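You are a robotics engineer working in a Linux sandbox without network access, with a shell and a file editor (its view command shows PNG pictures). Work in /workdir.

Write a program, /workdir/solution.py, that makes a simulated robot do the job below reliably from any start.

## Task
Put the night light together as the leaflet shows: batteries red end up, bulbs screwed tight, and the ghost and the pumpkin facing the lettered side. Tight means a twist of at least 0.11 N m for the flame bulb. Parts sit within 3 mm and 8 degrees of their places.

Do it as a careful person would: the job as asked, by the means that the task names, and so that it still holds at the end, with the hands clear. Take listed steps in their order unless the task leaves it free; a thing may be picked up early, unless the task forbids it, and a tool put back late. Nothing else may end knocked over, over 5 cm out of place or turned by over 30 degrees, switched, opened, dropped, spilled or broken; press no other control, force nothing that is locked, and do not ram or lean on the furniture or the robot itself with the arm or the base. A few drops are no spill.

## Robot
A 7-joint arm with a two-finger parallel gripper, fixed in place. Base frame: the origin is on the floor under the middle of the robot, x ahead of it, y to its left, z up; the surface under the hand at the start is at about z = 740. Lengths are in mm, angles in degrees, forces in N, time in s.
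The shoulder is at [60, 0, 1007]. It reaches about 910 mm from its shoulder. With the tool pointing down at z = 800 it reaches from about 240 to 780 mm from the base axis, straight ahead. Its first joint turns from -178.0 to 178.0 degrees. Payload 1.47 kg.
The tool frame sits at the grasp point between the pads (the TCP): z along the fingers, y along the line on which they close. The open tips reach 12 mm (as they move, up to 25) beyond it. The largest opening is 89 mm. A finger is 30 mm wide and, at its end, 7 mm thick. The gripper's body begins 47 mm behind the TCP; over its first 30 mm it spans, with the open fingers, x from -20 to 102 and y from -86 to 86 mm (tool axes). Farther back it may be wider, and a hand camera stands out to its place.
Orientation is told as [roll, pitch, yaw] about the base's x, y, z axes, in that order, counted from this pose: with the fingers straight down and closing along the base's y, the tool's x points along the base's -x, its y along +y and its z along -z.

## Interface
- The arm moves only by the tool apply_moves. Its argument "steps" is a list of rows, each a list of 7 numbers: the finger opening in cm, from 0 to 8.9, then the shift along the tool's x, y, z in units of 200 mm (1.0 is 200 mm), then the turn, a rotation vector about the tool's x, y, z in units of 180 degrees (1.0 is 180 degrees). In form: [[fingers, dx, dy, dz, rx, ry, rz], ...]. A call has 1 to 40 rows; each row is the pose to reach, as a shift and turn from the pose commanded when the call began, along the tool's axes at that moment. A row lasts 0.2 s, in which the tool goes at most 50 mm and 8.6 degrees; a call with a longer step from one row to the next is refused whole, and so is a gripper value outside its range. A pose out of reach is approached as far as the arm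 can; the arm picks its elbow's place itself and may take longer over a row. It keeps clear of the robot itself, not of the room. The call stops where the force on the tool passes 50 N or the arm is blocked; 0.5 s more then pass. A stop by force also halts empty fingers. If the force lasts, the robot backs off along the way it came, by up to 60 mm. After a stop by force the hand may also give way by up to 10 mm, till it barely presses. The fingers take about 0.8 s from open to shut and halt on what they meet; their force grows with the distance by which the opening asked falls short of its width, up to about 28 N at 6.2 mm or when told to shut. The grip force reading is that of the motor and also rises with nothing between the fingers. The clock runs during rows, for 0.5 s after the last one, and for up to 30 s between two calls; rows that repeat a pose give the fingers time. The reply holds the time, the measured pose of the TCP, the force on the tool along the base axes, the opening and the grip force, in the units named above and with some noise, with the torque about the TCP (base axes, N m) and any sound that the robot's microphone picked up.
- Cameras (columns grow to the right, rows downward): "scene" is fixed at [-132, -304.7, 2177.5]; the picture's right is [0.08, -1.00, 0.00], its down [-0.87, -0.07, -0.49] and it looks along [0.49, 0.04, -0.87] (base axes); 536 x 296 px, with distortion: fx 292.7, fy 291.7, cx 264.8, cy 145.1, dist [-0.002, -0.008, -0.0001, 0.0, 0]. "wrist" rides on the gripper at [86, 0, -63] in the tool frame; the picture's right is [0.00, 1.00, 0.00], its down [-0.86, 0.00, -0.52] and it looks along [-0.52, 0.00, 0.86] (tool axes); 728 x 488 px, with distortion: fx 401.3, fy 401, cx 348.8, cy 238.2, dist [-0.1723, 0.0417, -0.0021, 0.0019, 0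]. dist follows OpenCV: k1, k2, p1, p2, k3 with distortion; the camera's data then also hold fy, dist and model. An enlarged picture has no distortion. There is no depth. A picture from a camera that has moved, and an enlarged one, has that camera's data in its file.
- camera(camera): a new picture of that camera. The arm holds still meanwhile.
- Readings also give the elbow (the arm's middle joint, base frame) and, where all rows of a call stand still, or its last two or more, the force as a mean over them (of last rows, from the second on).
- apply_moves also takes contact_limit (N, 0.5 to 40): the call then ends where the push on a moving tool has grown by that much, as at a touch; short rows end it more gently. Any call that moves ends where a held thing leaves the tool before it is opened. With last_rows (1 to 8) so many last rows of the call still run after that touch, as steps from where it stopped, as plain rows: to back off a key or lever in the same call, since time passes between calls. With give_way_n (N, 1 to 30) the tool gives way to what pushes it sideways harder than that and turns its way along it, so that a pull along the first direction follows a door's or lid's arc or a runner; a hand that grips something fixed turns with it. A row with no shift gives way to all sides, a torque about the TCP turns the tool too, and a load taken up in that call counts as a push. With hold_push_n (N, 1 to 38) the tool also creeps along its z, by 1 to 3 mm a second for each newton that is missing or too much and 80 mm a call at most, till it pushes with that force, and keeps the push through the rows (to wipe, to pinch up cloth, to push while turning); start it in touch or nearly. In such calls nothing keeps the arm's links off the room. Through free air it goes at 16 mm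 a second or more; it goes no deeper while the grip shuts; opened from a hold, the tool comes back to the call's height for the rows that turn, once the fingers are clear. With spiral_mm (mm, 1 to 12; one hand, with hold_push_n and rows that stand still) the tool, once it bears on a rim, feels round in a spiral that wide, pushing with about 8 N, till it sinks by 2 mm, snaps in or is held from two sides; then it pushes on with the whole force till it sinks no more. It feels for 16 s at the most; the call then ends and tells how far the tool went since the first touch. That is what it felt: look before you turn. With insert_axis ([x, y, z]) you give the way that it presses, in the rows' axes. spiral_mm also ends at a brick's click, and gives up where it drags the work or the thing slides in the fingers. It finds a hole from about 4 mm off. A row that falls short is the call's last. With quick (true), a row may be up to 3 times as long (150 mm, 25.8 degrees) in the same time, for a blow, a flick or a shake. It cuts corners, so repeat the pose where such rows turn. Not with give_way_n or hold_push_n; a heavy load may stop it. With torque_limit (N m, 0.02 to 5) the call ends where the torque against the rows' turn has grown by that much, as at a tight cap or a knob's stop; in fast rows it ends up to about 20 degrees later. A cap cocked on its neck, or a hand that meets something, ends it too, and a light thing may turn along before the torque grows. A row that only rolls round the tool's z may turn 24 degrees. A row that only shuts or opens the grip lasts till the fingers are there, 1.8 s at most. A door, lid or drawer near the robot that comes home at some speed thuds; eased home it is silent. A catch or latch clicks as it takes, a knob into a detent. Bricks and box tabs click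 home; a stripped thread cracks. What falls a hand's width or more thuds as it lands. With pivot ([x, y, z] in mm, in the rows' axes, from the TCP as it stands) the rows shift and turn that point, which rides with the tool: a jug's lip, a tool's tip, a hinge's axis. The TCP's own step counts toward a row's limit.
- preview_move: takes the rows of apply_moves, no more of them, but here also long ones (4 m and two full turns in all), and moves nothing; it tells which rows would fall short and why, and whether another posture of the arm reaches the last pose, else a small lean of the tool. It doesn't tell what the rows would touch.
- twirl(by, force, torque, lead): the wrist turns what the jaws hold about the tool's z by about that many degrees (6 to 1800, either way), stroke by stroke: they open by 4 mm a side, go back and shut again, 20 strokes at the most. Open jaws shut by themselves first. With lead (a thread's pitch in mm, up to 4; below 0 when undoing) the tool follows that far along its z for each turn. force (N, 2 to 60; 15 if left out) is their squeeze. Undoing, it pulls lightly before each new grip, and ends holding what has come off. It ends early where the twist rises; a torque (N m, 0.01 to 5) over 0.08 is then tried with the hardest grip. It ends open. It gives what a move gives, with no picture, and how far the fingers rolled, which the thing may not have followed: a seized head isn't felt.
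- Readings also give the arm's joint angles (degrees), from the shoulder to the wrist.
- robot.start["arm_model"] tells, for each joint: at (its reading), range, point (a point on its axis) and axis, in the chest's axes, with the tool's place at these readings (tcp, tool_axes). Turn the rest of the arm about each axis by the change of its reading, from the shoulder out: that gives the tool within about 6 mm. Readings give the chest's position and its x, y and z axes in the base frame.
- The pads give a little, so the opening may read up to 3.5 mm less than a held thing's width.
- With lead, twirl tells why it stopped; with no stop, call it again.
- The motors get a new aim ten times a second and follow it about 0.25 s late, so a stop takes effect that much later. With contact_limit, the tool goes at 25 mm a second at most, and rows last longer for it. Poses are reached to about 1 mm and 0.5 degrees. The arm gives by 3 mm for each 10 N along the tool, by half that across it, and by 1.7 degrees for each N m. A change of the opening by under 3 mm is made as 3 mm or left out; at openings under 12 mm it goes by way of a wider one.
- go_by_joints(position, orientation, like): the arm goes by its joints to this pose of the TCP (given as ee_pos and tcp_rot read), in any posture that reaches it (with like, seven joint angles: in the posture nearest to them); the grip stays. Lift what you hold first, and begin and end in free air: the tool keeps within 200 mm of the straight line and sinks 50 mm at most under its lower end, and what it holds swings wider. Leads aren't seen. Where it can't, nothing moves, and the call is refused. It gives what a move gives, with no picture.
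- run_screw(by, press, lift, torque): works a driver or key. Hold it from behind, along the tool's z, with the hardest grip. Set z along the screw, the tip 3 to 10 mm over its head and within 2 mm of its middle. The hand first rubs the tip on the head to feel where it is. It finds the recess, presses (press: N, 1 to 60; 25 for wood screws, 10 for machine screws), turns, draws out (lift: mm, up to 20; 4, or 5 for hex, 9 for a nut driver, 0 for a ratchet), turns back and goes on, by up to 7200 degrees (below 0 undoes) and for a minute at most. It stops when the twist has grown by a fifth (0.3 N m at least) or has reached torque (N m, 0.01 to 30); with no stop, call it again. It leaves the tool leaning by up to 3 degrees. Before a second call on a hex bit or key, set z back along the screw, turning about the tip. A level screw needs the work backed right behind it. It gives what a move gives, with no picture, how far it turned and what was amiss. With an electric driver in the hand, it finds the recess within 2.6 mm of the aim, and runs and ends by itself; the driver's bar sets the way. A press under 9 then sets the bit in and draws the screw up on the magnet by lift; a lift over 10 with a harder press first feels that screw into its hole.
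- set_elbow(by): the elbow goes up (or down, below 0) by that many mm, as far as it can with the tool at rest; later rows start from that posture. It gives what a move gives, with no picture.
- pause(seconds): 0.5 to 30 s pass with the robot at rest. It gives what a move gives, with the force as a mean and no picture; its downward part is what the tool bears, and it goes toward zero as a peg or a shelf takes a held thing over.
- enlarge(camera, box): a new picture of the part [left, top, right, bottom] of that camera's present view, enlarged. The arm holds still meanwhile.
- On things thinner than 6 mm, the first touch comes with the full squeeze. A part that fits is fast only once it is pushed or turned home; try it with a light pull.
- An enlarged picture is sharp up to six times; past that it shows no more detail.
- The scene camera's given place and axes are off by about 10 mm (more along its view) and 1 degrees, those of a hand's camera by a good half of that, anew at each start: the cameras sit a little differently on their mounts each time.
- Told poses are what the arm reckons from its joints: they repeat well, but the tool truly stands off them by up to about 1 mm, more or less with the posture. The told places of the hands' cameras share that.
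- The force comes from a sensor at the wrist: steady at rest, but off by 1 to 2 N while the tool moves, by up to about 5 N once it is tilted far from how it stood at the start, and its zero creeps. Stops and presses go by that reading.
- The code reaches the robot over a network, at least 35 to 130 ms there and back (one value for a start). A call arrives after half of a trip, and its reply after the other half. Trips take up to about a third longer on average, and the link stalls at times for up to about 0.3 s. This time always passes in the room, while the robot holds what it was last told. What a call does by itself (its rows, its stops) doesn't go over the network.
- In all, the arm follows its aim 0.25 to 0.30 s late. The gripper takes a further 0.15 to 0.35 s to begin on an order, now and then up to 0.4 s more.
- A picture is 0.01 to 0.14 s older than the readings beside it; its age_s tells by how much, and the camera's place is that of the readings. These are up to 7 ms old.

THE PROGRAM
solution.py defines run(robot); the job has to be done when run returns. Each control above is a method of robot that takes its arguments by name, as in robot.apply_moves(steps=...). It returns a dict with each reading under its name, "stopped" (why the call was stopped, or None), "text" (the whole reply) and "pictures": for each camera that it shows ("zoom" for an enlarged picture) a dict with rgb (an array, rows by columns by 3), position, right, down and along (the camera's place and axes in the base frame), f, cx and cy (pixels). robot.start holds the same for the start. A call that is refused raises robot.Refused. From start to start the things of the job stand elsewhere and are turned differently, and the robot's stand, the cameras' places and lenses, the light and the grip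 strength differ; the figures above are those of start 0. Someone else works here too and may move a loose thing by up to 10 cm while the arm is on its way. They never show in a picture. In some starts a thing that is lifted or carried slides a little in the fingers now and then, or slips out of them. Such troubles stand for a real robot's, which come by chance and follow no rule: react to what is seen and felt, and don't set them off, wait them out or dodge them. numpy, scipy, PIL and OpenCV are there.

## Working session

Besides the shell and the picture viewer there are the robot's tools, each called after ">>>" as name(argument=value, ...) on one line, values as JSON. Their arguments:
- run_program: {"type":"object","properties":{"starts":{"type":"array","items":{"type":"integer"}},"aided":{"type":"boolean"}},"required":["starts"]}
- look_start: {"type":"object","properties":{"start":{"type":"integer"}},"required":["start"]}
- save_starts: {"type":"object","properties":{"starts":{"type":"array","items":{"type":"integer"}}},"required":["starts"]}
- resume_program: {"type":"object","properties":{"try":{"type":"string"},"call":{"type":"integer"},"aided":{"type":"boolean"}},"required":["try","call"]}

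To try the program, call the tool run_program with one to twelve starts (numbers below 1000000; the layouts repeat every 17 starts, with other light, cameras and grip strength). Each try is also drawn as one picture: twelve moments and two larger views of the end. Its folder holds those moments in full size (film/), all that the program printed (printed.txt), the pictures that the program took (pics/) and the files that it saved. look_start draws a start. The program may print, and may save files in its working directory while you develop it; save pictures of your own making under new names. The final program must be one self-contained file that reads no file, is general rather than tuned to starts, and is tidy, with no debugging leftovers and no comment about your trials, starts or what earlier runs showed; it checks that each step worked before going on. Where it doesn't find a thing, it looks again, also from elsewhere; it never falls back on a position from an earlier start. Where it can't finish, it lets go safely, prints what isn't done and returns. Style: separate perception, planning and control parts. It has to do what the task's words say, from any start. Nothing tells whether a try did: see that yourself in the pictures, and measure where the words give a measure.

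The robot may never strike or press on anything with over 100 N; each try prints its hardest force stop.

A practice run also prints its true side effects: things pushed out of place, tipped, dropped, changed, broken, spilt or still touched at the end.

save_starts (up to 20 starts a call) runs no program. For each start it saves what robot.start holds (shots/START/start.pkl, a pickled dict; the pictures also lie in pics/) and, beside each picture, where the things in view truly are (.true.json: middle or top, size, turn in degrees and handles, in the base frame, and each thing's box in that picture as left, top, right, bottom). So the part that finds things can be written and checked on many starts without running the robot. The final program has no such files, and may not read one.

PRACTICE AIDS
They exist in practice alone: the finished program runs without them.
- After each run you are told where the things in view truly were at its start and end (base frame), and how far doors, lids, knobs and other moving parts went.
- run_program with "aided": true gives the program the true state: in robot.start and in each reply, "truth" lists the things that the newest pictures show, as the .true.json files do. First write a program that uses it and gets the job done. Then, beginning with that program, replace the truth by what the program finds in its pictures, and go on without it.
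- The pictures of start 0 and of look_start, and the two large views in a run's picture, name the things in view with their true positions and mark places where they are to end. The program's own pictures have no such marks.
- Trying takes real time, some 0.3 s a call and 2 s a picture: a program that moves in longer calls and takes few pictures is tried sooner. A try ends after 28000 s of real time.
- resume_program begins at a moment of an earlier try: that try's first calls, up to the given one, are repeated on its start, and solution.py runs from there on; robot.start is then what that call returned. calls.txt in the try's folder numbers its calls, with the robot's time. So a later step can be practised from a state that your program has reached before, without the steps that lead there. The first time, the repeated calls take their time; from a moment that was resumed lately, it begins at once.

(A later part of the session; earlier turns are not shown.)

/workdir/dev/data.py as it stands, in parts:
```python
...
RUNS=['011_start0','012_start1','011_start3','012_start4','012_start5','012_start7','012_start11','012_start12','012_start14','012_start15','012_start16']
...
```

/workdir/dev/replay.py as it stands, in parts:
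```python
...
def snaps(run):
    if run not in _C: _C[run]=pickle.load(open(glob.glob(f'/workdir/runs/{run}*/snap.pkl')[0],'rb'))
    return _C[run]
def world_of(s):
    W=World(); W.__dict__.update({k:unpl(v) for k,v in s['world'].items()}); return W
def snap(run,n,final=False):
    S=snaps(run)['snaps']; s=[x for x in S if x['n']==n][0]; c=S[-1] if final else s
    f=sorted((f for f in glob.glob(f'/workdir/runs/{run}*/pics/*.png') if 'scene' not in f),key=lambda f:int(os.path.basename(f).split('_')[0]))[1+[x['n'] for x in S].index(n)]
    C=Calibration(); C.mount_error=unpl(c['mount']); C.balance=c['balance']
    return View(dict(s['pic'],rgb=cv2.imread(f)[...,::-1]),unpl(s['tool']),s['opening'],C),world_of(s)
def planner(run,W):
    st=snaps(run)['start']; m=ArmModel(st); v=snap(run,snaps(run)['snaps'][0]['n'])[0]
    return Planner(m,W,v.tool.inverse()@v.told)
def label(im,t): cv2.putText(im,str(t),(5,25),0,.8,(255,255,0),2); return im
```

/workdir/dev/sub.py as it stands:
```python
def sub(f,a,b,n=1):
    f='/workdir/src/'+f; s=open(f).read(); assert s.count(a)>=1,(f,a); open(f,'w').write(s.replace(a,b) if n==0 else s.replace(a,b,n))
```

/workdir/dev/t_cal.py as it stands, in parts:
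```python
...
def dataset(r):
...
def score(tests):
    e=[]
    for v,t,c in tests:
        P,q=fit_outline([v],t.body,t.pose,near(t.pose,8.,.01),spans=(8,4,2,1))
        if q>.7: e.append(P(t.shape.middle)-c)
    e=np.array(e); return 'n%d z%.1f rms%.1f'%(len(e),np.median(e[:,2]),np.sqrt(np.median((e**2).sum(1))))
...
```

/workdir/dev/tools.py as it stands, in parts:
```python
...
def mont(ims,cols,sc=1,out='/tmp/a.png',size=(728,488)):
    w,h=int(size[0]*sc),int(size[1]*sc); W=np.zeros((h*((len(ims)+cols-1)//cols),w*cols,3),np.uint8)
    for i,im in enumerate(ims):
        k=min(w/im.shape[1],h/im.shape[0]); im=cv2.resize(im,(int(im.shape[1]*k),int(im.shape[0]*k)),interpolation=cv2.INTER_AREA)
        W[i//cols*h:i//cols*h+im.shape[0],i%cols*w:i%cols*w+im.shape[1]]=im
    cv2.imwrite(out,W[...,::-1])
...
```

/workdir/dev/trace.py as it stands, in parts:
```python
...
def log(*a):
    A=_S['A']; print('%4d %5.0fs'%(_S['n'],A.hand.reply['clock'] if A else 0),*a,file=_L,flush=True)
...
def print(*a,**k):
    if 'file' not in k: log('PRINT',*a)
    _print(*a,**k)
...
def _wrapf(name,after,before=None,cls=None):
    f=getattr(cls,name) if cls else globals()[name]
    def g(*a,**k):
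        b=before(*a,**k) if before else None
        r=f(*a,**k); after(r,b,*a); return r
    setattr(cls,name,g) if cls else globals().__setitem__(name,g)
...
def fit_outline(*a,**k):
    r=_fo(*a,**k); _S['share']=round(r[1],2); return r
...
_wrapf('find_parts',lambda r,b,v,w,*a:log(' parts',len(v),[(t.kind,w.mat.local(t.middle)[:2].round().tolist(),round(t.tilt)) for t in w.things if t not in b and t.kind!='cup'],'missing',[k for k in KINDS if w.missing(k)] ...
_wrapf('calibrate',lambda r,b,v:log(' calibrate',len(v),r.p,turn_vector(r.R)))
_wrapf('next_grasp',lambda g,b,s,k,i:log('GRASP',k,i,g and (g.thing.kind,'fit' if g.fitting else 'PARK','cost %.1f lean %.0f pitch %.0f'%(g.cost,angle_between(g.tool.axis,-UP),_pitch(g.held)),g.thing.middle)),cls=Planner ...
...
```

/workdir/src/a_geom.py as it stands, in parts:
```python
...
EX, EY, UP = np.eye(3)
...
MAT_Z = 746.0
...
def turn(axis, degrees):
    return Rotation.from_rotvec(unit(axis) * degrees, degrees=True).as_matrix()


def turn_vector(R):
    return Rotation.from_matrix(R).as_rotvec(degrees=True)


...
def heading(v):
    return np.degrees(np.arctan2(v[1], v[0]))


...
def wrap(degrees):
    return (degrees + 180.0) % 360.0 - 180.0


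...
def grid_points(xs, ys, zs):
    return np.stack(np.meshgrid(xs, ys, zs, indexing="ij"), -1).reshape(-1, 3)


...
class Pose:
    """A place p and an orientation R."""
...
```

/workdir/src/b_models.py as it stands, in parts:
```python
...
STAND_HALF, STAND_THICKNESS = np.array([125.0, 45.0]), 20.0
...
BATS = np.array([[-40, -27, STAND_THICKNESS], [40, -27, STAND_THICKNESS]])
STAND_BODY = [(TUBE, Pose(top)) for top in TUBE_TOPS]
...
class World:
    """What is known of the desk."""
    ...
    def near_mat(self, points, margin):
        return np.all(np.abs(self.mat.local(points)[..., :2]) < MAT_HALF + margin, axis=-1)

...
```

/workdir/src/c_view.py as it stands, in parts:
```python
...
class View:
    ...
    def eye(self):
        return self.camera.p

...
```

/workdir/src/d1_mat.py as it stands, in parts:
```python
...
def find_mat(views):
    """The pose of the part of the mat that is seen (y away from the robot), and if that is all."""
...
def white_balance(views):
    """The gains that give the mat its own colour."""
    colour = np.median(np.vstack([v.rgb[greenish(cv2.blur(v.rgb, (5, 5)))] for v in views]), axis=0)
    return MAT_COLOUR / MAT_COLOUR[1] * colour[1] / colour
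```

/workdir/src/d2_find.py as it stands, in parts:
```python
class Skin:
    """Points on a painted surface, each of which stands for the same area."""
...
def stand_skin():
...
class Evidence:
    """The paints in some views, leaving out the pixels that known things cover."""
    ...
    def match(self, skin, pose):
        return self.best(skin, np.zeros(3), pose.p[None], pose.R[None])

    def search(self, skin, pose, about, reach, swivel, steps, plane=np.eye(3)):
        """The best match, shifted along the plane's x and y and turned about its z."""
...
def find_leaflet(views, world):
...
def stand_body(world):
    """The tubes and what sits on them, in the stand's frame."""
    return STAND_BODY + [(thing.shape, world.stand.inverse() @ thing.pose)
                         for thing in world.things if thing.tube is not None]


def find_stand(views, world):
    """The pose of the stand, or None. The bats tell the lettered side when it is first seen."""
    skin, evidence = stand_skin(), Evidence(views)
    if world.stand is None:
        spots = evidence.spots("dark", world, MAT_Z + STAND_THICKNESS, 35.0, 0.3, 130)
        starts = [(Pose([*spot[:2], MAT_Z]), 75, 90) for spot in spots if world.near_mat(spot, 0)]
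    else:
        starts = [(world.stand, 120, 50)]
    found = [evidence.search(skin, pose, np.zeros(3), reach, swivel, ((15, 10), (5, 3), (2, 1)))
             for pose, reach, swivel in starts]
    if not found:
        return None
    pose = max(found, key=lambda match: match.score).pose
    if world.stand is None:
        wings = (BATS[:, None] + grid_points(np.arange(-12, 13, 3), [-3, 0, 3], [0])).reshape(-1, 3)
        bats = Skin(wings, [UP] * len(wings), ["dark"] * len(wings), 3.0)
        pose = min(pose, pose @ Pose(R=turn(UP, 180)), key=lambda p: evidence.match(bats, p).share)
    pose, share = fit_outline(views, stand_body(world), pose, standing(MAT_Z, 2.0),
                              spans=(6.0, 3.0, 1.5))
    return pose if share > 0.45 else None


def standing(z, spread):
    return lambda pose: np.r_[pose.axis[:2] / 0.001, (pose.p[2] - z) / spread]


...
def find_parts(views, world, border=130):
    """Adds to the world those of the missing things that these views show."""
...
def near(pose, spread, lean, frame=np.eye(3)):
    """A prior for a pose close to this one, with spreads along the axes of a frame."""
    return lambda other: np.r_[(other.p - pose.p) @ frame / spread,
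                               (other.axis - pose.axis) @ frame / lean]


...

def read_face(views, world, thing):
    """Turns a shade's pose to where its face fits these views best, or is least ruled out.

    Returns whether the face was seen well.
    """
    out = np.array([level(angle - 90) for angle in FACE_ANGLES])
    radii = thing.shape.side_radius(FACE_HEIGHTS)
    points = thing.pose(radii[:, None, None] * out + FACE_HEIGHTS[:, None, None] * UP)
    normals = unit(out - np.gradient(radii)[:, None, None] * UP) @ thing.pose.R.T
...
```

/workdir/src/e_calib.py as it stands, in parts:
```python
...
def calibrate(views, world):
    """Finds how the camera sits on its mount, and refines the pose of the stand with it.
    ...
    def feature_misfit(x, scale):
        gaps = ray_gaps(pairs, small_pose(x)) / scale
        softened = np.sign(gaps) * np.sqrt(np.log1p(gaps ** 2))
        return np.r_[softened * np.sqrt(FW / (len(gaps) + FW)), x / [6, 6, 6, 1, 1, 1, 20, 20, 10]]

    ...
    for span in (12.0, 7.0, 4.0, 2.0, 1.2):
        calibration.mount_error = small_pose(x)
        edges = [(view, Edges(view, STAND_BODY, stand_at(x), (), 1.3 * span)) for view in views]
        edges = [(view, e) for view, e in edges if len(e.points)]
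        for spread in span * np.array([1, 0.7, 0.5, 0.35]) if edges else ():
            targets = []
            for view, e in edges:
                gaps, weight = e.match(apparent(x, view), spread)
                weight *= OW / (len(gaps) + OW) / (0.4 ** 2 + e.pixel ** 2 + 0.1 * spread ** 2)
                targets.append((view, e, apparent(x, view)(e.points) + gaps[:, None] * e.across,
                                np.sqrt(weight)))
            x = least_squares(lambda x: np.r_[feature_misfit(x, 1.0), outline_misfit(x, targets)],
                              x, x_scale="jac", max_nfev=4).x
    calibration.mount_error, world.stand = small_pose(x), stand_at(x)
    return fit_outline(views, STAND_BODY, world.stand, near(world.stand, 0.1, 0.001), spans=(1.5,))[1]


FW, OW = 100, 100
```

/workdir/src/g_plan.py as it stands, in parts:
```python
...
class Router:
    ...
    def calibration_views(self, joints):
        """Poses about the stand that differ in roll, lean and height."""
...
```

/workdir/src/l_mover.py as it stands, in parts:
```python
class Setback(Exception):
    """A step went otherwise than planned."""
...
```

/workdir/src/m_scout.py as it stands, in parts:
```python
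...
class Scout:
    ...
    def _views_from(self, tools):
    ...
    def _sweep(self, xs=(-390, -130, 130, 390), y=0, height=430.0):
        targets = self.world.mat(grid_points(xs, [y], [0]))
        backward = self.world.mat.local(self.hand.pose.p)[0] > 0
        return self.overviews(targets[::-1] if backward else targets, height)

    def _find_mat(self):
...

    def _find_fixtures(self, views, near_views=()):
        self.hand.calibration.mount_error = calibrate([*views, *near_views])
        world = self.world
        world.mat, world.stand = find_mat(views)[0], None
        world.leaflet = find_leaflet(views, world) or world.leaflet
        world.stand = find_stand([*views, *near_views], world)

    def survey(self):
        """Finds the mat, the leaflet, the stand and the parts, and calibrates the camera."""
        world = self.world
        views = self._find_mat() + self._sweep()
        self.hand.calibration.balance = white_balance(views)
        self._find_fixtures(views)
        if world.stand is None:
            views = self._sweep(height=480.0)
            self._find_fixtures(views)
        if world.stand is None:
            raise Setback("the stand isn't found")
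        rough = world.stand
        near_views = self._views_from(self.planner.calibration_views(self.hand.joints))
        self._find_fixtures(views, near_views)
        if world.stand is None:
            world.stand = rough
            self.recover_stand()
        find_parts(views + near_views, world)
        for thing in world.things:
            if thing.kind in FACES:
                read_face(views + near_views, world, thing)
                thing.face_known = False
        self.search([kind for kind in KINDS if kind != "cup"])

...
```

```bash
cd /workdir; cat runs/015_start14/dev.log | cut -c1-150 | sed -n '150,420p' | grep -v "stop apply_moves stopped in row .*force on the tool changed"
```

```text
 305   672s  in_hand True 0.94 [ 0.6 -0.4  0.3] 0.1
 305   672s  candle 0.75 [-0.7  0.6 -0.5]
 308   677s  lower True [-0.3  0.6 -6.2] [-0.1  4.2  0.4] [ 57.2  58.3   1.6  72.2 -73.7  95.8 -47.1]
 314   688s  candle 0.94 [-0.7  0.5  0.8]
 314   688s  on_tube bulb True 0.95 [ 0.3  0.  -6.7] err [-0.3  1.4  0.3] tilt 0/0
 318   761s  twirl False 1060.0 [-1.1 -1.  -7.8]
 319   761s   stop twirl the twist at the wrist rose to the torque asked for [0.0, -0.1, 0.6] 
 319   783s  twirl True 17.0 [ 0.2  0.1 -0.2]
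 322   785s  candle 0.88 [-0.1 -0.1  0. ]
 322   785s  on_tube bulb True 0.95 [  0.3   0.  -12.6] err [-0.4  1.3  0.4] tilt 0/0
 322   785s STEP bulb 1 real 1318 cpu 59
 322   785s GRASP bulb 1 ('bulb', 'PARK', 'cost 3.0 lean 0 pitch -90', array([ 752. , -114.2,  761.7]))
 325   796s  relocate bulb True 0.94 [0.5 1.8 0.3] err [-0.5  2.6 -0.2] tilt 90/90
 329   804s  grip 30.4 22.4 [-0.1  0.7 -0.7] [ -9.3  56.   -0.3  62.7  -0.2  61.7 -18.2]
 334   819s  in_hand True 0.92 [ 0.7 -0.3  1.6] 0.5
 340   830s GRASP bulb 1 ('bulb', 'fit', 'cost 4.7 lean 40 pitch 50', array([447.6, 247.7, 760.8]))
 344   842s  relocate bulb True 0.97 [ 0.1 -0.5  1.6] err [-1.3  1.1  0.8] tilt 91/90
 348   851s  grip 30.4 22.1 [-0.4  0.3  0.2] [ 30.9  27.6  18.1 119.2 -54.7  64.5 146.1]
 352   861s  in_hand True 0.94 [-0.5  0.5  1.6] 0.3
 352   861s  stand True 0.72 [-0.6  1.5 -1.2]
 354   863s  in_hand True 0.95 [-0.4  0.6  0.6] 0.4
 354   863s  candle 0.71 [-0.5  1.6 -0.5]
 361   872s  lower False [-0.1  0.8 21. ] [ 0.  -1.   1.9] [-12.2  37.2  28.9  89.6  37.2  62.5  70. ]
 364   875s  in_hand True 0.94 [-1.4 -0.5  0.7] 1.8
 364   875s  stand True 0.77 [-0.   0.8 -0.1]
 366   876s  in_hand True 0.99 [-0.1  0.3  0.7] 0.2
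 366   876s  candle 0.7 [-0.3  0.9 -0.6]
 370   882s  lower True [-0.7  0.2 -5.8] [-1.2 -3.2  2.4] [-10.5  39.   27.3  89.9  35.9  60.4  69. ]
 376   893s  candle 0.93 [ 1.3 -1.1  1.1]
 376   893s  on_tube bulb True 0.94 [-0.4  0.4 -6.5] err [-1.1  1.7  0.4] tilt 0/0
 380   965s  twirl False 1060.0 [-0.3 -1.3 -6.7]
 381   965s   stop twirl the twist at the wrist rose to the torque asked for [0.1, -0.3, 0.7] 
 381   986s  twirl True 10.0 [0.2 0.  0.3]
 384   989s  candle 0.91 [0.3 0.1 0.3]
 384   989s  on_tube bulb True 0.94 [ -0.4   0.5 -12.6] err [0.2 1.8 0.6] tilt 0/0
 384   989s STEP ghost 0 real 1658 cpu 64
 387   997s  relocate ghost True 1.0 [0.1 1.1 2.4] err [-1.3  3.5  1.4] tilt 0/0 yaw -0
 387   997s  face ghost True 0 err [-1.3  3.5  1.4] tilt 0/0 yaw -0
 387   997s GRASP ghost 0 ('ghost', 'PARK', 'cost 1.4 lean 30 pitch -30', array([879.7, 121.5, 777.4]))
 390  1008s  relocate ghost True 1.0 [ 1.9 -1.3 -1.6] err [-0.2  2.1 -0.2] tilt 2/0 yaw 0
 394  1017s  grip 44.4 16.1 [-0.8  0.2  0.1] [ 6.7 70.6  3.4 50.4 -6.8 27.2  4.5]
 398  1030s  in_hand True 1.0 [-0.6 -0.2 -1.2] 2.2
 404  1041s GRASP ghost 0 ('ghost', 'fit', 'cost 0.4 lean 0 pitch 0', array([447.8, 248.6, 776.7]))
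 408  1054s  relocate ghost True 0.99 [-0.   0.4 -0.2] err [-0.2  2.1  0.5] tilt 0/0 yaw -0
 412  1063s  grip 46.1 22.1 [-0.1 -0.2  0.1] [ 31.   17.    1.7 130.5  -0.4  32.7 -35.2]
 416  1068s  in_hand True 0.36 [-1.3 -0.5  2.6] 1.5
 416  1068s  face ghost True 2 err [-0.5  1.1 -2.5] tilt 2/1 yaw 1
 416  1068s  stand True 0.76 [-0.4 -0.8 -1.2]
 418  1070s  in_hand True 0.6 [ 1.   0.2 -1.7] 1.8
 418  1070s  face ghost True -1 err [ 0.   2.7 -0.2] tilt 2/2 yaw -0
 418  1070s  candle 0.88 [0.  0.1 0.8]
 421  1078s  lower True [ 0.4 -0.5 11.2] [ 0.  -0.1  1. ] [ 25.   35.6  -8.1  80.1   5.6  63.4 -15.4]
 424  1081s  candle 0.87 [ 0.  -0.4  1.1]
 424  1081s  on_tube ghost True 1.0 [ 0.4 -1.  11.3] err [0.2 2.4 0.8] tilt 0/0 yaw 1
 424  1081s  face ghost True 0 err [0.2 2.4 0.8] tilt 0/0 yaw 1
 424  1081s STEP corn 2 real 1763 cpu 69
 424  1081s GRASP corn 2 ('corn', 'fit', 'cost 0.2 lean 0 pitch 0', array([712.1,  60. , 777.8]))
 427  1092s  relocate corn True 0.97 [-0.   0.1 -0.2] err [-0.7  2.   0.6] tilt 0/0
 431  1101s  grip 48.0 21.8 [0.4 0.3 0.1] [ 19.3  51.7 -20.5  75.5  19.3  56.5  46.2]
 435  1107s  in_hand True 0.91 [-1.1 -0.7  0.9] 0.4
 435  1107s  stand True 0.73 [-1.   0.3 -1. ]
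 437  1108s  in_hand True 0.93 [-0.1 -0.1  1.1] 0.5
 437  1108s  candle 0.88 [ 0.5 -0.5  0. ]
 442  1119s  lower True [ 0.6  0.3 13.7] [-3.2  0.5  2.1] [ 42.3  36.5 -11.7  79.2   6.8  65.4  38.1]
 445  1122s  candle 0.87 [ 0.8 -0.2  0.4]
 445  1122s  on_tube corn True 0.99 [ 0.4  0.7 12.2] err [-0.9  1.3  0.6] tilt 0/0
 445  1122s STEP pumpkin 1 real 1816 cpu 71
 449  1133s  relocate pumpkin True 0.78 [ 0.2  1.  -0.2] err [-1.1  2.8 -0.4] tilt 0/0 yaw -58
 449  1133s  face pumpkin False 61 err [-1.1  2.8 -0.4] tilt 0/0 yaw 3
 452  1140s  relocate pumpkin True 0.82 [-0.2 -1.   0.7] err [-1.3  1.9  0.3] tilt 0/0 yaw 3
 452  1140s  face pumpkin True -2 err [-1.3  1.9  0.3] tilt 0/0 yaw 1
 452  1140s GRASP pumpkin 1 ('pumpkin', 'fit', 'cost 0.2 lean 0 pitch 0', array([512.7, 127.9, 774.3]))
 455  1147s  relocate pumpkin True 0.79 [ 0.1 -0.1 -0.4] err [-1.3  1.9 -0. ] tilt 0/0 yaw 1
 459  1155s  grip 52.8 20.3 [0.5 0.8 0. ] [ 40.9  20.6 -24.8 127.3  14.5  35.4  62. ]
 462  1163s  in_hand True 0.71 [ 1.  -1.1  0. ] 1.0
 462  1163s  face pumpkin True -1 err [-0.3  1.5 -0.2] tilt 1/1 yaw -1
 462  1163s  stand True 0.69 [-0.3  0.4 -0.4]
 464  1165s  in_hand True 0.7 [-1.5 -1.2  0.8] 2.3
 464  1165s  face pumpkin True 0 err [-2.2  1.1 -1.8] tilt 2/1 yaw -0
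 464  1165s  candle 0.85 [0.9 0.5 1.5]
 471  1178s  lower True [ 0.   0.4 12.9] [-2.8 -1.   1.7] [ 37.2  34.5 -14.1  77.7   6.2  68.7 -12.2]
 474  1181s  candle 0.87 [0.9 0.8 1.2]
 474  1181s  on_tube pumpkin True 0.05 [-0.4  0.7 11.4] err [-0.9  1.8  0.7] tilt 0/0 yaw 9
 474  1181s  face pumpkin False 0 err [-0.9  1.8  0.7] tilt 0/0 yaw 9
 476  1184s  candle 0.89 [ 0.1 -0.1  0.5]
 476  1184s  on_tube pumpkin True 0.8 [-0.4  0.3 11.8] err [-0.5  1.9  1.6] tilt 0/0 yaw 9
 476  1184s  face pumpkin False 0 err [-0.5  1.9  1.6] tilt 0/0 yaw 9
 478  1186s  candle 0.95 [-0.3 -0.  -0.1]
 478  1186s  on_tube pumpkin True 0.05 [-0.4  0.6 11.6] err [-1.1  1.8  1.3] tilt 0/0 yaw 9
 478  1186s  face pumpkin False 0 err [-1.1  1.8  1.3] tilt 0/0 yaw 9
 480  1190s  candle 0.79 [ 0.1 -0.5 -0.2]
 480  1190s  on_tube pumpkin True 0.84 [-0.2  1.1 11.1] err [-1.3  1.2  0.6] tilt 1/0 yaw 9
 480  1190s  face pumpkin True -8 err [-1.3  1.2  0.6] tilt 1/0 yaw 1
 480  1190s PRINT pumpkin, middle tube: the pumpkin is turned by -8 degrees
 480  1190s STEP pumpkin 1 real 1909 cpu 76
 480  1190s GRASP pumpkin 1 ('pumpkin', 'fit', 'cost 0.2 lean 1 pitch -0', array([622.7, 279.2, 913.6]))
 482  1194s  relocate pumpkin True 0.92 [-0.   0.2 -0.9] err [-1.3  1.4 -0.3] tilt 0/0 yaw 1
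 486  1203s  grip 53.2 24.6 [ 0.2 -0.1  0.3] [ 35.6  34.5 -13.2  78.1   8.7  68.7   2.6]
 489  1206s  in_hand True 0.49 [-2.1 -0.1  1.1] 0.7
 489  1206s  face pumpkin True -1 err [-2.4  0.9 -1.5] tilt 1/1 yaw -0
 489  1206s  stand True 0.7 [-0.5 -0.2 -1. ]
 491  1208s  in_hand True 0.77 [ 1.  -0.5 -0.9] 2.8
 491  1208s  face pumpkin True 0 err [-0.4  1.4 -0.7] tilt 3/0 yaw 0
 491  1208s  candle 0.86 [0.5 0.5 0.8]
 496  1218s  lower True [-0.3  0.9 11.4] [-1.1 -0.1  1.1] [ 34.2  31.6 -10.6  82.8   6.7  63.5  -4.8]
 499  1221s  candle 0.89 [0.6 0.7 0.9]
 499  1221s  on_tube pumpkin True 0.79 [-0.8  0.3 10.5] err [-1.2  1.6 -0.2] tilt 0/0 yaw 1
 499  1221s  face pumpkin False 0 err [-1.2  1.6 -0.2] tilt 0/0 yaw 1
 501  1223s  candle 0.92 [ 0.1 -0.1  0.6]
 501  1223s  on_tube pumpkin True 0.85 [-0.8  0.3 10.6] err [-1.1  1.5  0.4] tilt 0/0 yaw 1
 501  1223s  face pumpkin False 0 err [-1.1  1.5  0.4] tilt 0/0 yaw 1
 503  1226s  candle 0.94 [-0.1  0.2 -0.3]
 503  1226s  on_tube pumpkin True 0.8 [-1.1 -0.3 11.2] err [-0.9  1.8  0.7] tilt 0/0 yaw 1
 503  1226s  face pumpkin False 0 err [-0.9  1.8  0.7] tilt 0/0 yaw 1
 505  1230s  candle 0.8 [-0.1 -0.3 -0.1]
 505  1230s  on_tube pumpkin True 0.79 [-0.3 -0.1 11.1] err [-1.2  1.8  0.6] tilt 1/0 yaw 1
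 505  1230s  face pumpkin False 0 err [-1.2  1.8  0.6] tilt 1/0 yaw 1
 505  1230s  on_tube pumpkin True 0.8 [-0.3 -0.1 11.1] err [-1.2  1.8  0.6] tilt 1/0 yaw 1
 505  1230s PRINT pumpkin, middle tube: the pumpkin doesn't show its face
 505  1230s STEP pumpkin 1 real 1963 cpu 80
 507  1233s  relocate pumpkin True 0.84 [ 0.1 -0.5 -0.4] err [-1.1  1.6  0.2] tilt 0/0 yaw 1
 507  1233s  face pumpkin False -1 err [-1.1  1.6  0.2] tilt 0/0 yaw -0
 509  1235s  relocate pumpkin True 0.83 [-0.1  0.4  0.1] err [-1.2  1.9  0.3] tilt 0/0 yaw -0
 509  1235s  face pumpkin False 0 err [-1.2  1.9  0.3] tilt 0/0 yaw -0
 511  1236s  relocate pumpkin True 0.84 [-0.1 -0.4 -0.1] err [-1.3  1.6  0.2] tilt 0/0 yaw -0
 511  1236s  face pumpkin False 1 err [-1.3  1.6  0.2] tilt 0/0 yaw 1
 511  1236s GRASP pumpkin 1 ('pumpkin', 'fit', 'cost 0.2 lean 0 pitch 0', array([623.7, 279.6, 913.2]))
 513  1239s  relocate pumpkin True 0.82 [-0.1  0.5 -0.1] err [-1.4  1.9  0. ] tilt 0/0 yaw 1
 517  1247s  grip 52.8 22.1 [0.9 0.3 0.8] [32.7 34.4 -8.9 77.6  5.6 68.5  2. ]
 520  1251s  in_hand True 0.65 [-3.  -0.   1.4] 2.0
 520  1251s  face pumpkin True 1 err [-2.7  1.  -0.7] tilt 2/0 yaw 1
 520  1251s  stand True 0.69 [-0.9 -0.6 -1.1]
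 522  1253s  in_hand True 0.72 [ 2.5 -0.5 -1.6] 0.8
 522  1253s  face pumpkin True 0 err [0.1 1.6 0. ] tilt 1/2 yaw 1
 522  1253s  candle 0.87 [1.1 0.4 0.8]
 525  1261s  lower True [ 0.1  0.3 12. ] [-0.2 -0.3  0.9] [32.7 32.7 -8.2 80.5  4.1 65.6  4.2]
 528  1264s  candle 0.92 [0.9 0.6 1. ]
 528  1264s  on_tube pumpkin True 0.03 [-0.3  0.7 10.3] err [-1.8  1.6 -0.3] tilt 0/0 yaw 1
 528  1264s  face pumpkin False 0 err [-1.8  1.6 -0.3] tilt 0/0 yaw 1
 530  1266s  candle 0.89 [-0.   0.1  0.5]
 530  1266s  on_tube pumpkin True 0.85 [-0.5  0.3 10.5] err [-1.4  1.9  0.3] tilt 0/0 yaw 1
 530  1266s  face pumpkin False 0 err [-1.4  1.9  0.3] tilt 0/0 yaw 1
 532  1269s  candle 0.94 [ 0.   0.  -0.2]
 532  1269s  on_tube pumpkin True 0.8 [-0.8 -0.2 11.2] err [-1.1  1.9  0.7] tilt 0/0 yaw 1
 532  1269s  face pumpkin False 0 err [-1.1  1.9  0.7] tilt 0/0 yaw 1
 534  1273s  candle 0.8 [-0.1 -0.5 -0.2]
 534  1273s  on_tube pumpkin True 0.8 [-0.  -0.1 11.1] err [-1.3  1.8  0.5] tilt 1/0 yaw 1
 534  1273s  face pumpkin False 0 err [-1.3  1.8  0.5] tilt 1/0 yaw 1
 534  1273s  on_tube pumpkin True 0.8 [-0.  -0.1 11.1] err [-1.3  1.8  0.5] tilt 1/0 yaw 1
 534  1273s PRINT pumpkin, middle tube: the pumpkin doesn't show its face
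 534  1273s STEP pumpkin 1 real 2018 cpu 86
 536  1276s  relocate pumpkin True 0.86 [ 0.1 -0.3 -0. ] err [-1.3  1.8  0.5] tilt 0/0 yaw 1
 536  1276s  face pumpkin False -1 err [-1.3  1.8  0.5] tilt 0/0 yaw -0
 538  1277s  relocate pumpkin True 0.82 [-0.1  0.   0.1] err [-1.3  1.8  0.5] tilt 0/0 yaw -0
 538  1277s  face pumpkin False 0 err [-1.3  1.8  0.5] tilt 0/0 yaw -0
 540  1278s  relocate pumpkin True 0.87 [-0.1  0.1 -0.1] err [-1.4  1.9  0.5] tilt 0/0 yaw -0
 540  1278s  face pumpkin False 0 err [-1.4  1.9  0.5] tilt 0/0 yaw -0
 540  1278s GRASP pumpkin 1 ('pumpkin', 'fit', 'cost 0.2 lean 0 pitch -0', array([623.6, 279.9, 913.5]))
 542  1280s  relocate pumpkin True 0.93 [ 0.1 -0.1 -0.3] err [-1.4  1.8  0.1] tilt 0/0 yaw -0
 546  1289s  grip 53.2 21.5 [ 0.9 -0.2  0.3] [29.9 34.3 -5.2 77.6  3.7 68.4 -3.6]
 549  1293s  in_hand True 0.55 [ 1.   0.  -0.3] 3.5
 549  1293s  face pumpkin True -1 err [-1.8  0.7 -0.6] tilt 4/0 yaw -2
 549  1293s  stand True 0.71 [-0.7 -0.4 -0.7]
 551  1295s  in_hand True 0.7 [-1.1  0.1  0.3] 4.5
 551  1295s  face pumpkin True 1 err [-0.   2.1  0.1] tilt 4/3 yaw 0
 551  1295s  candle 0.88 [1.3 0.7 0.8]
 558  1308s  lower True [-0.1  0.4 12.1] [-2.6 -0.7  1.7] [29.  33.5 -4.  78.8  3.  67.2 -4.5]
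 561  1311s  candle 0.94 [0.9 1.  1. ]
 561  1311s  on_tube pumpkin True 0.9 [-0.6  0.4 10.9] err [-0.5  1.7  0.5] tilt 0/0 yaw -1
 561  1311s  face pumpkin False 0 err [-0.5  1.7  0.5] tilt 0/0 yaw -1
 563  1313s  candle 0.9 [0.2 0.1 0.4]
 563  1313s  on_tube pumpkin True 0.92 [-0.7  0.7 10.8] err [-0.4  1.7  0.9] tilt 0/0 yaw -1
 563  1313s  face pumpkin False 0 err [-0.4  1.7  0.9] tilt 0/0 yaw -1
 565  1316s  candle 0.94 [-0.5 -0.1 -0.6]
 565  1316s  on_tube pumpkin True 0.81 [-1.   0.6 11.2] err [-0.8  1.6  0.6] tilt 0/0 yaw -1
 565  1316s  face pumpkin False 0 err [-0.8  1.6  0.6] tilt 0/0 yaw -1
 567  1319s  candle 0.8 [ 0.4 -0.6 -0.2]
 567  1319s  on_tube pumpkin True 0.79 [-0.3  0.6 11.2] err [-0.5  1.2  0.5] tilt 1/0 yaw -1
 567  1319s  face pumpkin False 0 err [-0.5  1.2  0.5] tilt 1/0 yaw -1
 567  1319s  on_tube pumpkin True 0.78 [-0.3  0.6 11.2] err [-0.5  1.2  0.5] tilt 1/0 yaw -1
 567  1319s PRINT pumpkin, middle tube: the pumpkin doesn't show its face
 567  1319s STEP pumpkin 1 real 2086 cpu 91
 569  1322s  relocate pumpkin True 0.82 [-0.3  0.  -0.1] err [-0.8  1.5  0.3] tilt 0/0 yaw -1
 569  1322s  face pumpkin False 1 err [-0.8  1.5  0.3] tilt 0/0 yaw -0
 571  1324s  relocate pumpkin True 0.83 [-0.1 -0.3  0. ] err [-0.9  1.3  0.4] tilt 0/0 yaw -0
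 571  1324s  face pumpkin False 0 err [-0.9  1.3  0.4] tilt 0/0 yaw -0
 573  1325s  relocate pumpkin True 0.82 [ 0.1 -0.  -0. ] err [-0.8  1.3  0.3] tilt 0/0 yaw -0
 573  1325s  face pumpkin False 0 err [-0.8  1.3  0.3] tilt 0/0 yaw -0
 573  1325s GRASP pumpkin 1 ('pumpkin', 'fit', 'cost 0.2 lean 0 pitch -0', array([623.2, 279.3, 913.3]))
 575  1327s  relocate pumpkin True 0.76 [-0.   0.1 -0.6] err [-0.8  1.3 -0.2] tilt 0/0 yaw -0
 579  1335s  grip 52.8 21.6 [-0.   0.1 -0.1] [27.4 33.7 -1.6 78.6  1.2 67.7  3.8]
 582  1339s  in_hand True 0.68 [-1.1 -0.2  0.1] 1.3
 582  1339s  face pumpkin True 1 err [-1.1  1.3 -1. ] tilt 1/1 yaw 1
 582  1339s  stand True 0.72 [-0.3 -0.1 -0.7]
 584  1341s  in_hand True 0.63 [-0.2  0.2  0.4] 1.6
 584  1341s  face pumpkin True 0 err [-2.   1.1 -1.1] tilt 2/1 yaw 1
 584  1341s  candle 0.86 [0.3 0.5 0.9]
 587  1349s  lower True [-0.2  1.5 12. ] [-1.8 -1.9  1.9] [26.5 34.4 -0.9 77.   1.9 69.   5.1]
 590  1352s  candle 0.91 [0.2 0.5 1.1]
 590  1352s  on_tube pumpkin True 0.78 [-0.1  0.3 11.7] err [-0.5  2.2  1.3] tilt 0/0 yaw -2
 590  1352s  face pumpkin False 0 err [-0.5  2.2  1.3] tilt 0/0 yaw -2
 592  1354s  candle 0.88 [0.3 0.1 0.3]
 592  1354s  on_tube pumpkin True 0.9 [-0.   0.9 10.7] err [-0.8  2.1  0.6] tilt 0/0 yaw -2
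 592  1354s  face pumpkin False 0 err [-0.8  2.1  0.6] tilt 0/0 yaw -2
 594  1357s  candle 0.94 [-0.3  0.2 -0.5]
 594  1357s  on_tube pumpkin True 0.8 [-0.3  0.8 11.1] err [-1.   2.2  0.5] tilt 0/0 yaw -2
 594  1357s  face pumpkin True 1 err [-1.   2.2  0.5] tilt 0/0 yaw -1
 594  1357s STEP ghost 0 real 2141 cpu 95
 596  1360s  candle 0.96 [-0.1 -1.1  0.3]
 596  1360s  on_tube ghost True 1.0 [ 0.4 -0.8 11.4] err [-0.3  1.9  1.3] tilt 0/0 yaw 1
 596  1360s  face ghost True 0 err [-0.3  1.9  1.3] tilt 0/0 yaw 1
 596  1360s STEP corn 2 real 2144 cpu 96
 598  1362s  candle 0.93 [ 0.7 -0.1  0.4]
 598  1362s  on_tube corn True 0.96 [ 0.3  0.8 11.1] err [-1.1  1.2  1.1] tilt 0/0
 598  1362s STEP pumpkin 1 real 2147 cpu 96
 600  1364s  candle 0.92 [-0.5  0.8  0.1]
 600  1364s  on_tube pumpkin True 0.92 [-0.1  0.6 11. ] err [-0.8  2.   1.2] tilt 0/0 yaw -2
 600  1364s  face pumpkin False 0 err [-0.8  2.   1.2] tilt 0/0 yaw -2
 602  1368s  candle 0.94 [ 0.2  0.4 -0.3]
 602  1368s  on_tube pumpkin True 0.8 [-0.3  0.8 11.1] err [-0.7  2.2  1. ] tilt 0/0 yaw -2
 602  1368s  face pumpkin False 0 err [-0.7  2.2  1. ] tilt 0/0 yaw -2
 604  1372s  candle 0.79 [ 0.2 -0.9 -0.4]
 604  1372s  on_tube pumpkin True 0.77 [ 0.3  0.5 11.3] err [-0.4  1.6  0.7] tilt 0/0 yaw -2
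 604  1372s  face pumpkin False 0 err [-0.4  1.6  0.7] tilt 0/0 yaw -2
 604  1372s  on_tube pumpkin True 0.77 [ 0.3  0.5 11.3] err [-0.4  1.6  0.8] tilt 0/0 yaw -2
 604  1372s PRINT pumpkin, middle tube: the pumpkin doesn't show its face
 604  1372s STEP pumpkin 1 real 2157 cpu 98
 606  1374s  relocate pumpkin True 0.88 [-0.6  0.4 -0.3] err [-0.9  2.1  0.5] tilt 0/0 yaw -2
 606  1374s  face pumpkin False 2 err [-0.9  2.1  0.5] tilt 0/0 yaw -0
 608  1377s  relocate pumpkin True 0.83 [ 0.  -0.3 -0.1] err [-0.9  1.9  0.3] tilt 0/0 yaw -0
 608  1377s  face pumpkin False 0 err [-0.9  1.9  0.3] tilt 0/0 yaw -0
 610  1378s  relocate pumpkin True 0.85 [-0.1  0.3 -0.2] err [-1.1  2.2  0.1] tilt 0/0 yaw -0
 610  1378s  face pumpkin False 0 err [-1.1  2.2  0.1] tilt 0/0 yaw -0
 610  1378s GRASP pumpkin 1 ('pumpkin', 'fit', 'cost 0.2 lean 0 pitch -0', array([622.9, 280.2, 913.1]))
 612  1380s  relocate pumpkin True 0.84 [-0.   0.2 -0. ] err [-1.1  2.3  0.1] tilt 0/0 yaw -0
 616  1388s  grip 52.8 21.4 [ 0.1 -0.2 -0. ] [25.3 33.9  1.4 78.1 -0.4 68.2  3.4]
 619  1392s  in_hand True 0.68 [-1.8 -0.1  0.6] 1.2
 619  1392s  face pumpkin True 1 err [-1.7  0.8 -0.6] tilt 1/1 yaw 0
 619  1392s  stand True 0.72 [-1.1  0.3 -1. ]
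 621  1394s  in_hand True 0.76 [ 1.4 -0.3 -0.7] 0.8
 621  1394s  face pumpkin True 0 err [-0.7  1.2 -0.4] tilt 1/1 yaw 1
 621  1394s  candle 0.85 [0.7 0.1 0.9]
 624  1402s  lower True [ 0.1  0.1 11.2] [0.2 0.  0.7] [25.2 33.4  1.4 79.  -0.5 67.1  6.2]
 627  1405s  candle 0.92 [0.5 0.3 0.8]
 627  1405s  on_tube pumpkin True 0.86 [-0.2 -0.2 11.3] err [-0.1  2.1  0.6] tilt 0/0 yaw 0
 627  1405s  face pumpkin False 0 err [-0.1  2.1  0.6] tilt 0/0 yaw 0
 629  1407s  candle 0.89 [0.1 0.4 0.6]
 629  1407s  on_tube pumpkin True 0.89 [-0.3  0.3 10.8] err [-0.4  2.3  0.7] tilt 0/0 yaw 0
 629  1407s  face pumpkin False 0 err [-0.4  2.3  0.7] tilt 0/0 yaw 0
 631  1410s  candle 0.94 [-0.2 -0.1 -0.2]
 631  1410s  on_tube pumpkin True 0.81 [-0.7  0.  11.1] err [-0.3  2.2  0.8] tilt 0/0 yaw 0
 631  1410s  face pumpkin False 0 err [-0.3  2.2  0.8] tilt 0/0 yaw 0
 633  1413s  candle 0.81 [ 0.3 -0.4 -0.1]
 633  1413s  on_tube pumpkin True 0.79 [ 0.1  0.1 11.1] err [-0.2  2.1  0.7] tilt 1/0 yaw 0
 633  1413s  face pumpkin False 0 err [-0.2  2.1  0.7] tilt 1/0 yaw 0
 633  1413s  on_tube pumpkin True 0.8 [ 0.1  0.1 11.1] err [-0.2  2.1  0.7] tilt 1/0 yaw 0
 633  1413s PRINT pumpkin, middle tube: the pumpkin doesn't show its face
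 633  1413s STEP pumpkin 1 real 2207 cpu 103
 635  1416s  relocate pumpkin True 0.86 [-0.2 -0.  -0.5] err [-0.4  2.3  0.1] tilt 0/0 yaw 0
 635  1416s  face pumpkin False 0 err [-0.4  2.3  0.1] tilt 0/0 yaw 0
```

```bash
cd /workdir; cat > /tmp/ed.py <<'EOF'
exec(open('/workdir/dev/sub.py').read())
sub('e_calib.py','''        return np.r_[softened * np.sqrt(FW / (len(gaps) + FW)), x / [6, 6, 6, 1, 1, 1, 20, 20, 10]]''',
'''        return np.r_[softened * np.sqrt(15 / (len(gaps) + 15)), x / [6, 6, 6, 1, 1, 1, 20, 20, 10]]''')
sub('e_calib.py','weight *= OW / (len(gaps) + OW) /','weight *= 100 / (len(gaps) + 100) /')
sub('e_calib.py','''    return fit_outline(views, STAND_BODY, world.stand, near(world.stand, 0.1, 0.001), spans=(1.5,))[1]


FW, OW = 100, 100
''','''    fixed = near(world.stand, 0.1, 0.001)
    return fit_outline(views, STAND_BODY, world.stand, fixed, spans=(1.5,))[1]


''')
sub('d2_find.py','''def find_stand(views, world):
    """The pose of the stand, or None. The bats tell the lettered side when it is first seen."""
    skin, evidence = stand_skin(), Evidence(views)
    if world.stand is None:
        spots = evidence.spots("dark", world, MAT_Z + STAND_THICKNESS, 35.0, 0.3, 130)
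        starts = [(Pose([*spot[:2], MAT_Z]), 75, 90) for spot in spots if world.near_mat(spot, 0)]
    else:
        starts = [(world.stand, 120, 50)]
    found = [evidence.search(skin, pose, np.zeros(3), reach, swivel, ((15, 10), (5, 3), (2, 1)))
             for pose, reach, swivel in starts]
    if not found:
        return None
    pose = max(found, key=lambda match: match.score).pose
    if world.stand is None:
        wings = (BATS[:, None] + grid_points(np.arange(-12, 13, 3), [-3, 0, 3], [0])).reshape(-1, 3)
        bats = Skin(wings, [UP] * len(wings), ["dark"] * len(wings), 3.0)
        pose = min(pose, pose @ Pose(R=turn(UP, 180)), key=lambda p: evidence.match(bats, p).share)
    pose, share = fit_outline(views, stand_body(world), pose, standing(MAT_Z, 2.0),
                              spans=(6.0, 3.0, 1.5))
    return pose if share > 0.45 else None
''','''STAND_STEPS = ((15, 10), (5, 3), (2, 1))


def spot_stand(views, world):
    """The rough pose of the stand, by its paints alone, or None."""
    skin, evidence = stand_skin(), Evidence(views)
    spots = evidence.spots("dark", world, MAT_Z + STAND_THICKNESS, 35.0, 0.3, 130)
    found = [evidence.search(skin, Pose([*spot[:2], MAT_Z]), np.zeros(3), 75, 90, STAND_STEPS)
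             for spot in spots if world.near_mat(spot, 0)]
    best = max(found, key=lambda match: match.score, default=None)
    return best.pose if best and best.share > 0.1 else None


def lettered_way(views, stand):
    """This pose of the stand or its half turn, whichever has the bats on its -y side."""
    wings = (BATS[:, None] + grid_points(np.arange(-12, 13, 3), [-3, 0, 3], [0])).reshape(-1, 3)
    plain, evidence = Skin(wings, [UP] * len(wings), ["dark"] * len(wings), 3.0), Evidence(views)
    return min(stand, stand @ Pose(R=turn(UP, 180)), key=lambda p: evidence.match(plain, p).share)


def find_stand(views, world):
    """The pose of the stand, which may have been pushed from its known place, or None."""
    found = Evidence(views).search(stand_skin(), world.stand, np.zeros(3), 120, 50, STAND_STEPS)
    pose, share = fit_outline(views, stand_body(world), found.pose, standing(MAT_Z, 1.0),
                              spans=(6.0, 3.0, 1.5))
    return pose if share > 0.45 else None
''')
s=open('/workdir/src/m_scout.py').read()
a=s.index('    def _find_fixtures'); b=s.index('        find_parts(views + near_views, world)')
s=s[:a]+'''    def _find_fixtures(self, views):
        self.world.mat = find_mat(views)[0]
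        self.world.leaflet = find_leaflet(views, self.world) or self.world.leaflet

    def _calibrated_views(self):
        """Pictures of the whole mat and of the stand, with the camera calibrated on them."""
        world, calibration, views = self.world, self.hand.calibration, self._find_mat()
        for height in (430.0, 480.0, 380.0):
            views += self._sweep(height=height)
            calibration.balance, calibration.mount_error = white_balance(views), Pose()
            self._find_fixtures(views)
            world.stand = spot_stand(views, world)
            if world.stand is not None:
                near_views = self._views_from(self.planner.calibration_views(self.hand.joints))
                if calibrate(views + near_views, world) > 0.6 and len(near_views) > 2:
                    self._find_fixtures(views)
                    return views + near_views
            views = []
        raise Setback("the stand isn't found")

    def survey(self):
        """Finds the mat, the leaflet, the stand and the parts."""
        world, views = self.world, self._calibrated_views()
        world.stand = lettered_way(views, world.stand)
'''+s[b:]
s=s.replace('find_parts(views + near_views, world)','find_parts(views, world)').replace('read_face(views + near_views, world, thing)','read_face(views, world, thing)')
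open('/workdir/src/m_scout.py','w').write(s)
s=open('/workdir/dev/trace.py').read()
s=s.replace("""_wrapf('calibrate',lambda r,b,v:log(' calibrate',len(v),r.p,turn_vector(r.R)))""","""_wrapf('calibrate',lambda r,b,v,w:log(' calibrate',len(v),round(r,2),v[0].calibration.mount_error.p,turn_vector(v[0].calibration.mount_error.R),w.stand.p,w.stand.p-b.p),lambda v,w:w.stand)""")
open('/workdir/dev/trace.py','w').write(s)
EOF
python3 /tmp/ed.py; cat > dev/t_survey.py <<'EOF'
exec(open('/workdir/dev/t_cal.py').read().split("ALL=")[0])
ALL=['015_start4','015_start14','015_start11','015_start1']+RUNS
for r in ALL[int(sys.argv[1])::2]:
    vs,tests,TW,E=dataset(r); C=vs[0].calibration; t0=time.time()
    C.mount_error=Pose(); far=[v for v in vs if v.eye[2]>1085 and np.linalg.norm(v.eye-TW.stand([0,0,110]))>0][:5]
    W=World(); W.mat=find_mat(far)[0]; W.leaflet=find_leaflet(far,W); W.stand=spot_stand(far,W)
    if W.stand is None: print(r,'no stand',len(far)); continue
    sh=Evidence(far).match(stand_skin(),W.stand).share
    e0=(W.stand.p-TW.stand.p)[:2].round(1); q=calibrate(vs,W); S=lettered_way(vs,W.stand)
    try: sc=score(tests)
    except Exception: sc='-'
    print(r,len(far),len(vs),'leaf',W.leaflet is not None,'rough',e0,'%.2f'%sh,'q%.2f'%q,C.mount_error.p.round(1),sc,(S.p-TW.stand.p)[:2].round(1),'yaw %.1f'%wrap(heading(S.R[:,0])-heading(TW.stand.R[:,0])),'%.0fs'%(time.time()-t0),flush=True)
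EOF
export OMP_NUM_THREADS=1 OPENBLAS_NUM_THREADS=1; (python3 dev/t_survey.py 0 > /tmp/s0.txt 2>&1 &  python3 dev/t_survey.py 1 > /tmp/s1.txt 2>&1; wait); cat /tmp/s0.txt /tmp/s1.txt
```

```text
015_start4 5 10 leaf True rough [ 6.5 -4. ] 0.60 q0.86 [0.5 3.  3.4] n39 z1.5 rms2.9 [ 1.5 -0.3] yaw -0.3 19s
015_start11 5 10 leaf True rough [-4.3 -1.7] 0.60 q0.98 [ 2.  -3.5  7.5] n12 z1.0 rms1.7 [-0.9  0.2] yaw -0.0 14s
011_start0 5 10 leaf True rough [3.1 0. ] 0.62 q0.94 [-2.5 -1.3  3.3] n6 z0.9 rms1.9 [0.9 0.9] yaw -0.3 12s
011_start3 5 10 leaf True rough [-2.9 -2.5] 0.49 q0.97 [ 0.1  1.2 -8.1] n5 z1.7 rms1.9 [ 0.8 -0.8] yaw 0.2 13s
012_start5 5 10 leaf True rough [ 4.5 -5.2] 0.58 q0.98 [-2.   1.2  6.7] n5 z0.9 rms1.8 [0.1 1.2] yaw 0.0 13s
012_start11 5 10 leaf True rough [-4.3 -1.7] 0.60 q0.98 [ 2.3 -3.6  7.6] n6 z1.0 rms1.6 [-0.8  0.2] yaw -0.1 13s
012_start14 5 10 leaf True rough [-1.9  1.1] 0.55 q0.92 [ 2.9  3.8 -1. ] n6 z0.6 rms2.0 [-1.4  1.7] yaw -0.2 13s
012_start16 5 10 leaf True rough [-0.3  8.5] 0.51 q0.98 [  1.9   4.  -11.1] n6 z1.4 rms2.0 [-1.3  0.4] yaw 0.1 12s
015_start14 5 14 leaf True rough [-2.5  2.1] 0.57 q0.90 [ 3.   3.7 -0.7] n19 z0.3 rms2.6 [-1.4  1.9] yaw -0.2 21s
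015_start1 no stand 5
012_start1 5 10 leaf True rough [ 5.  -2.6] 0.57 q0.98 [-4.4  1.6 -0.6] n6 z1.2 rms1.5 [ 0.2 -0.2] yaw -0.2 13s
012_start4 5 10 leaf True rough [ 6.5 -3.5] 0.61 q0.93 [0.5 3.1 3.5] n6 z1.1 rms2.5 [ 1.8 -0.3] yaw -0.3 13s
012_start7 5 10 leaf True rough [ 4.  -2.5] 0.60 q0.94 [-2.5  4.7 10.7] n5 z0.8 rms2.1 [0.2 1.3] yaw -0.1 13s
012_start12 5 10 leaf True rough [-7.3 -2.8] 0.54 q0.97 [ 8.2 -0.6 -3.2] n6 z1.3 rms2.1 [-1.1 -0.8] yaw -0.1 13s
012_start15 5 10 leaf True rough [ 3.5 -3. ] 0.65 q0.98 [-4.5  1.9  8.1] n5 z0.9 rms1.4 [0.1 1. ] yaw -0.0 13s
```

```bash
cd /workdir; export OMP_NUM_THREADS=1 OPENBLAS_NUM_THREADS=1; cat > /tmp/t.py <<'EOF'
exec(open('/workdir/dev/replay.py').read())
r='015_start1'
S=snaps(r); n0=S['states'][0]['n']; print([(s['n'],snap(r,s['n'])[0].eye.round()) for s in S['snaps'] if s['n']<=n0], world_of(S['states'][0]).stand.p)
r='015_start14'
ims=[label(snap(r,n)[0].rgb.copy(),n) for n in (449,452,462,464,474,476,478,480,594)]
mont(ims,3,0.62)
EOF
python3 /tmp/t.py
```

```text
[(4, array([ 471.,  211., 1265.])), (9, array([ 692.,   -3., 1175.])), (11, array([ 508.,  176., 1175.])), (16, array([ 329.,  354., 1176.])), (21, array([ 151.,  535., 1175.])), (24, array([ 414.,  238., 1077.])), (26, array([ 518.,  304., 1038.])), (28, array([ 472.,  365., 1148.])), (30, array([ 420.,  430., 1037.])), (32, array([ 397.,  381., 1092.]))] [447.13 352.16 746.34]
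```

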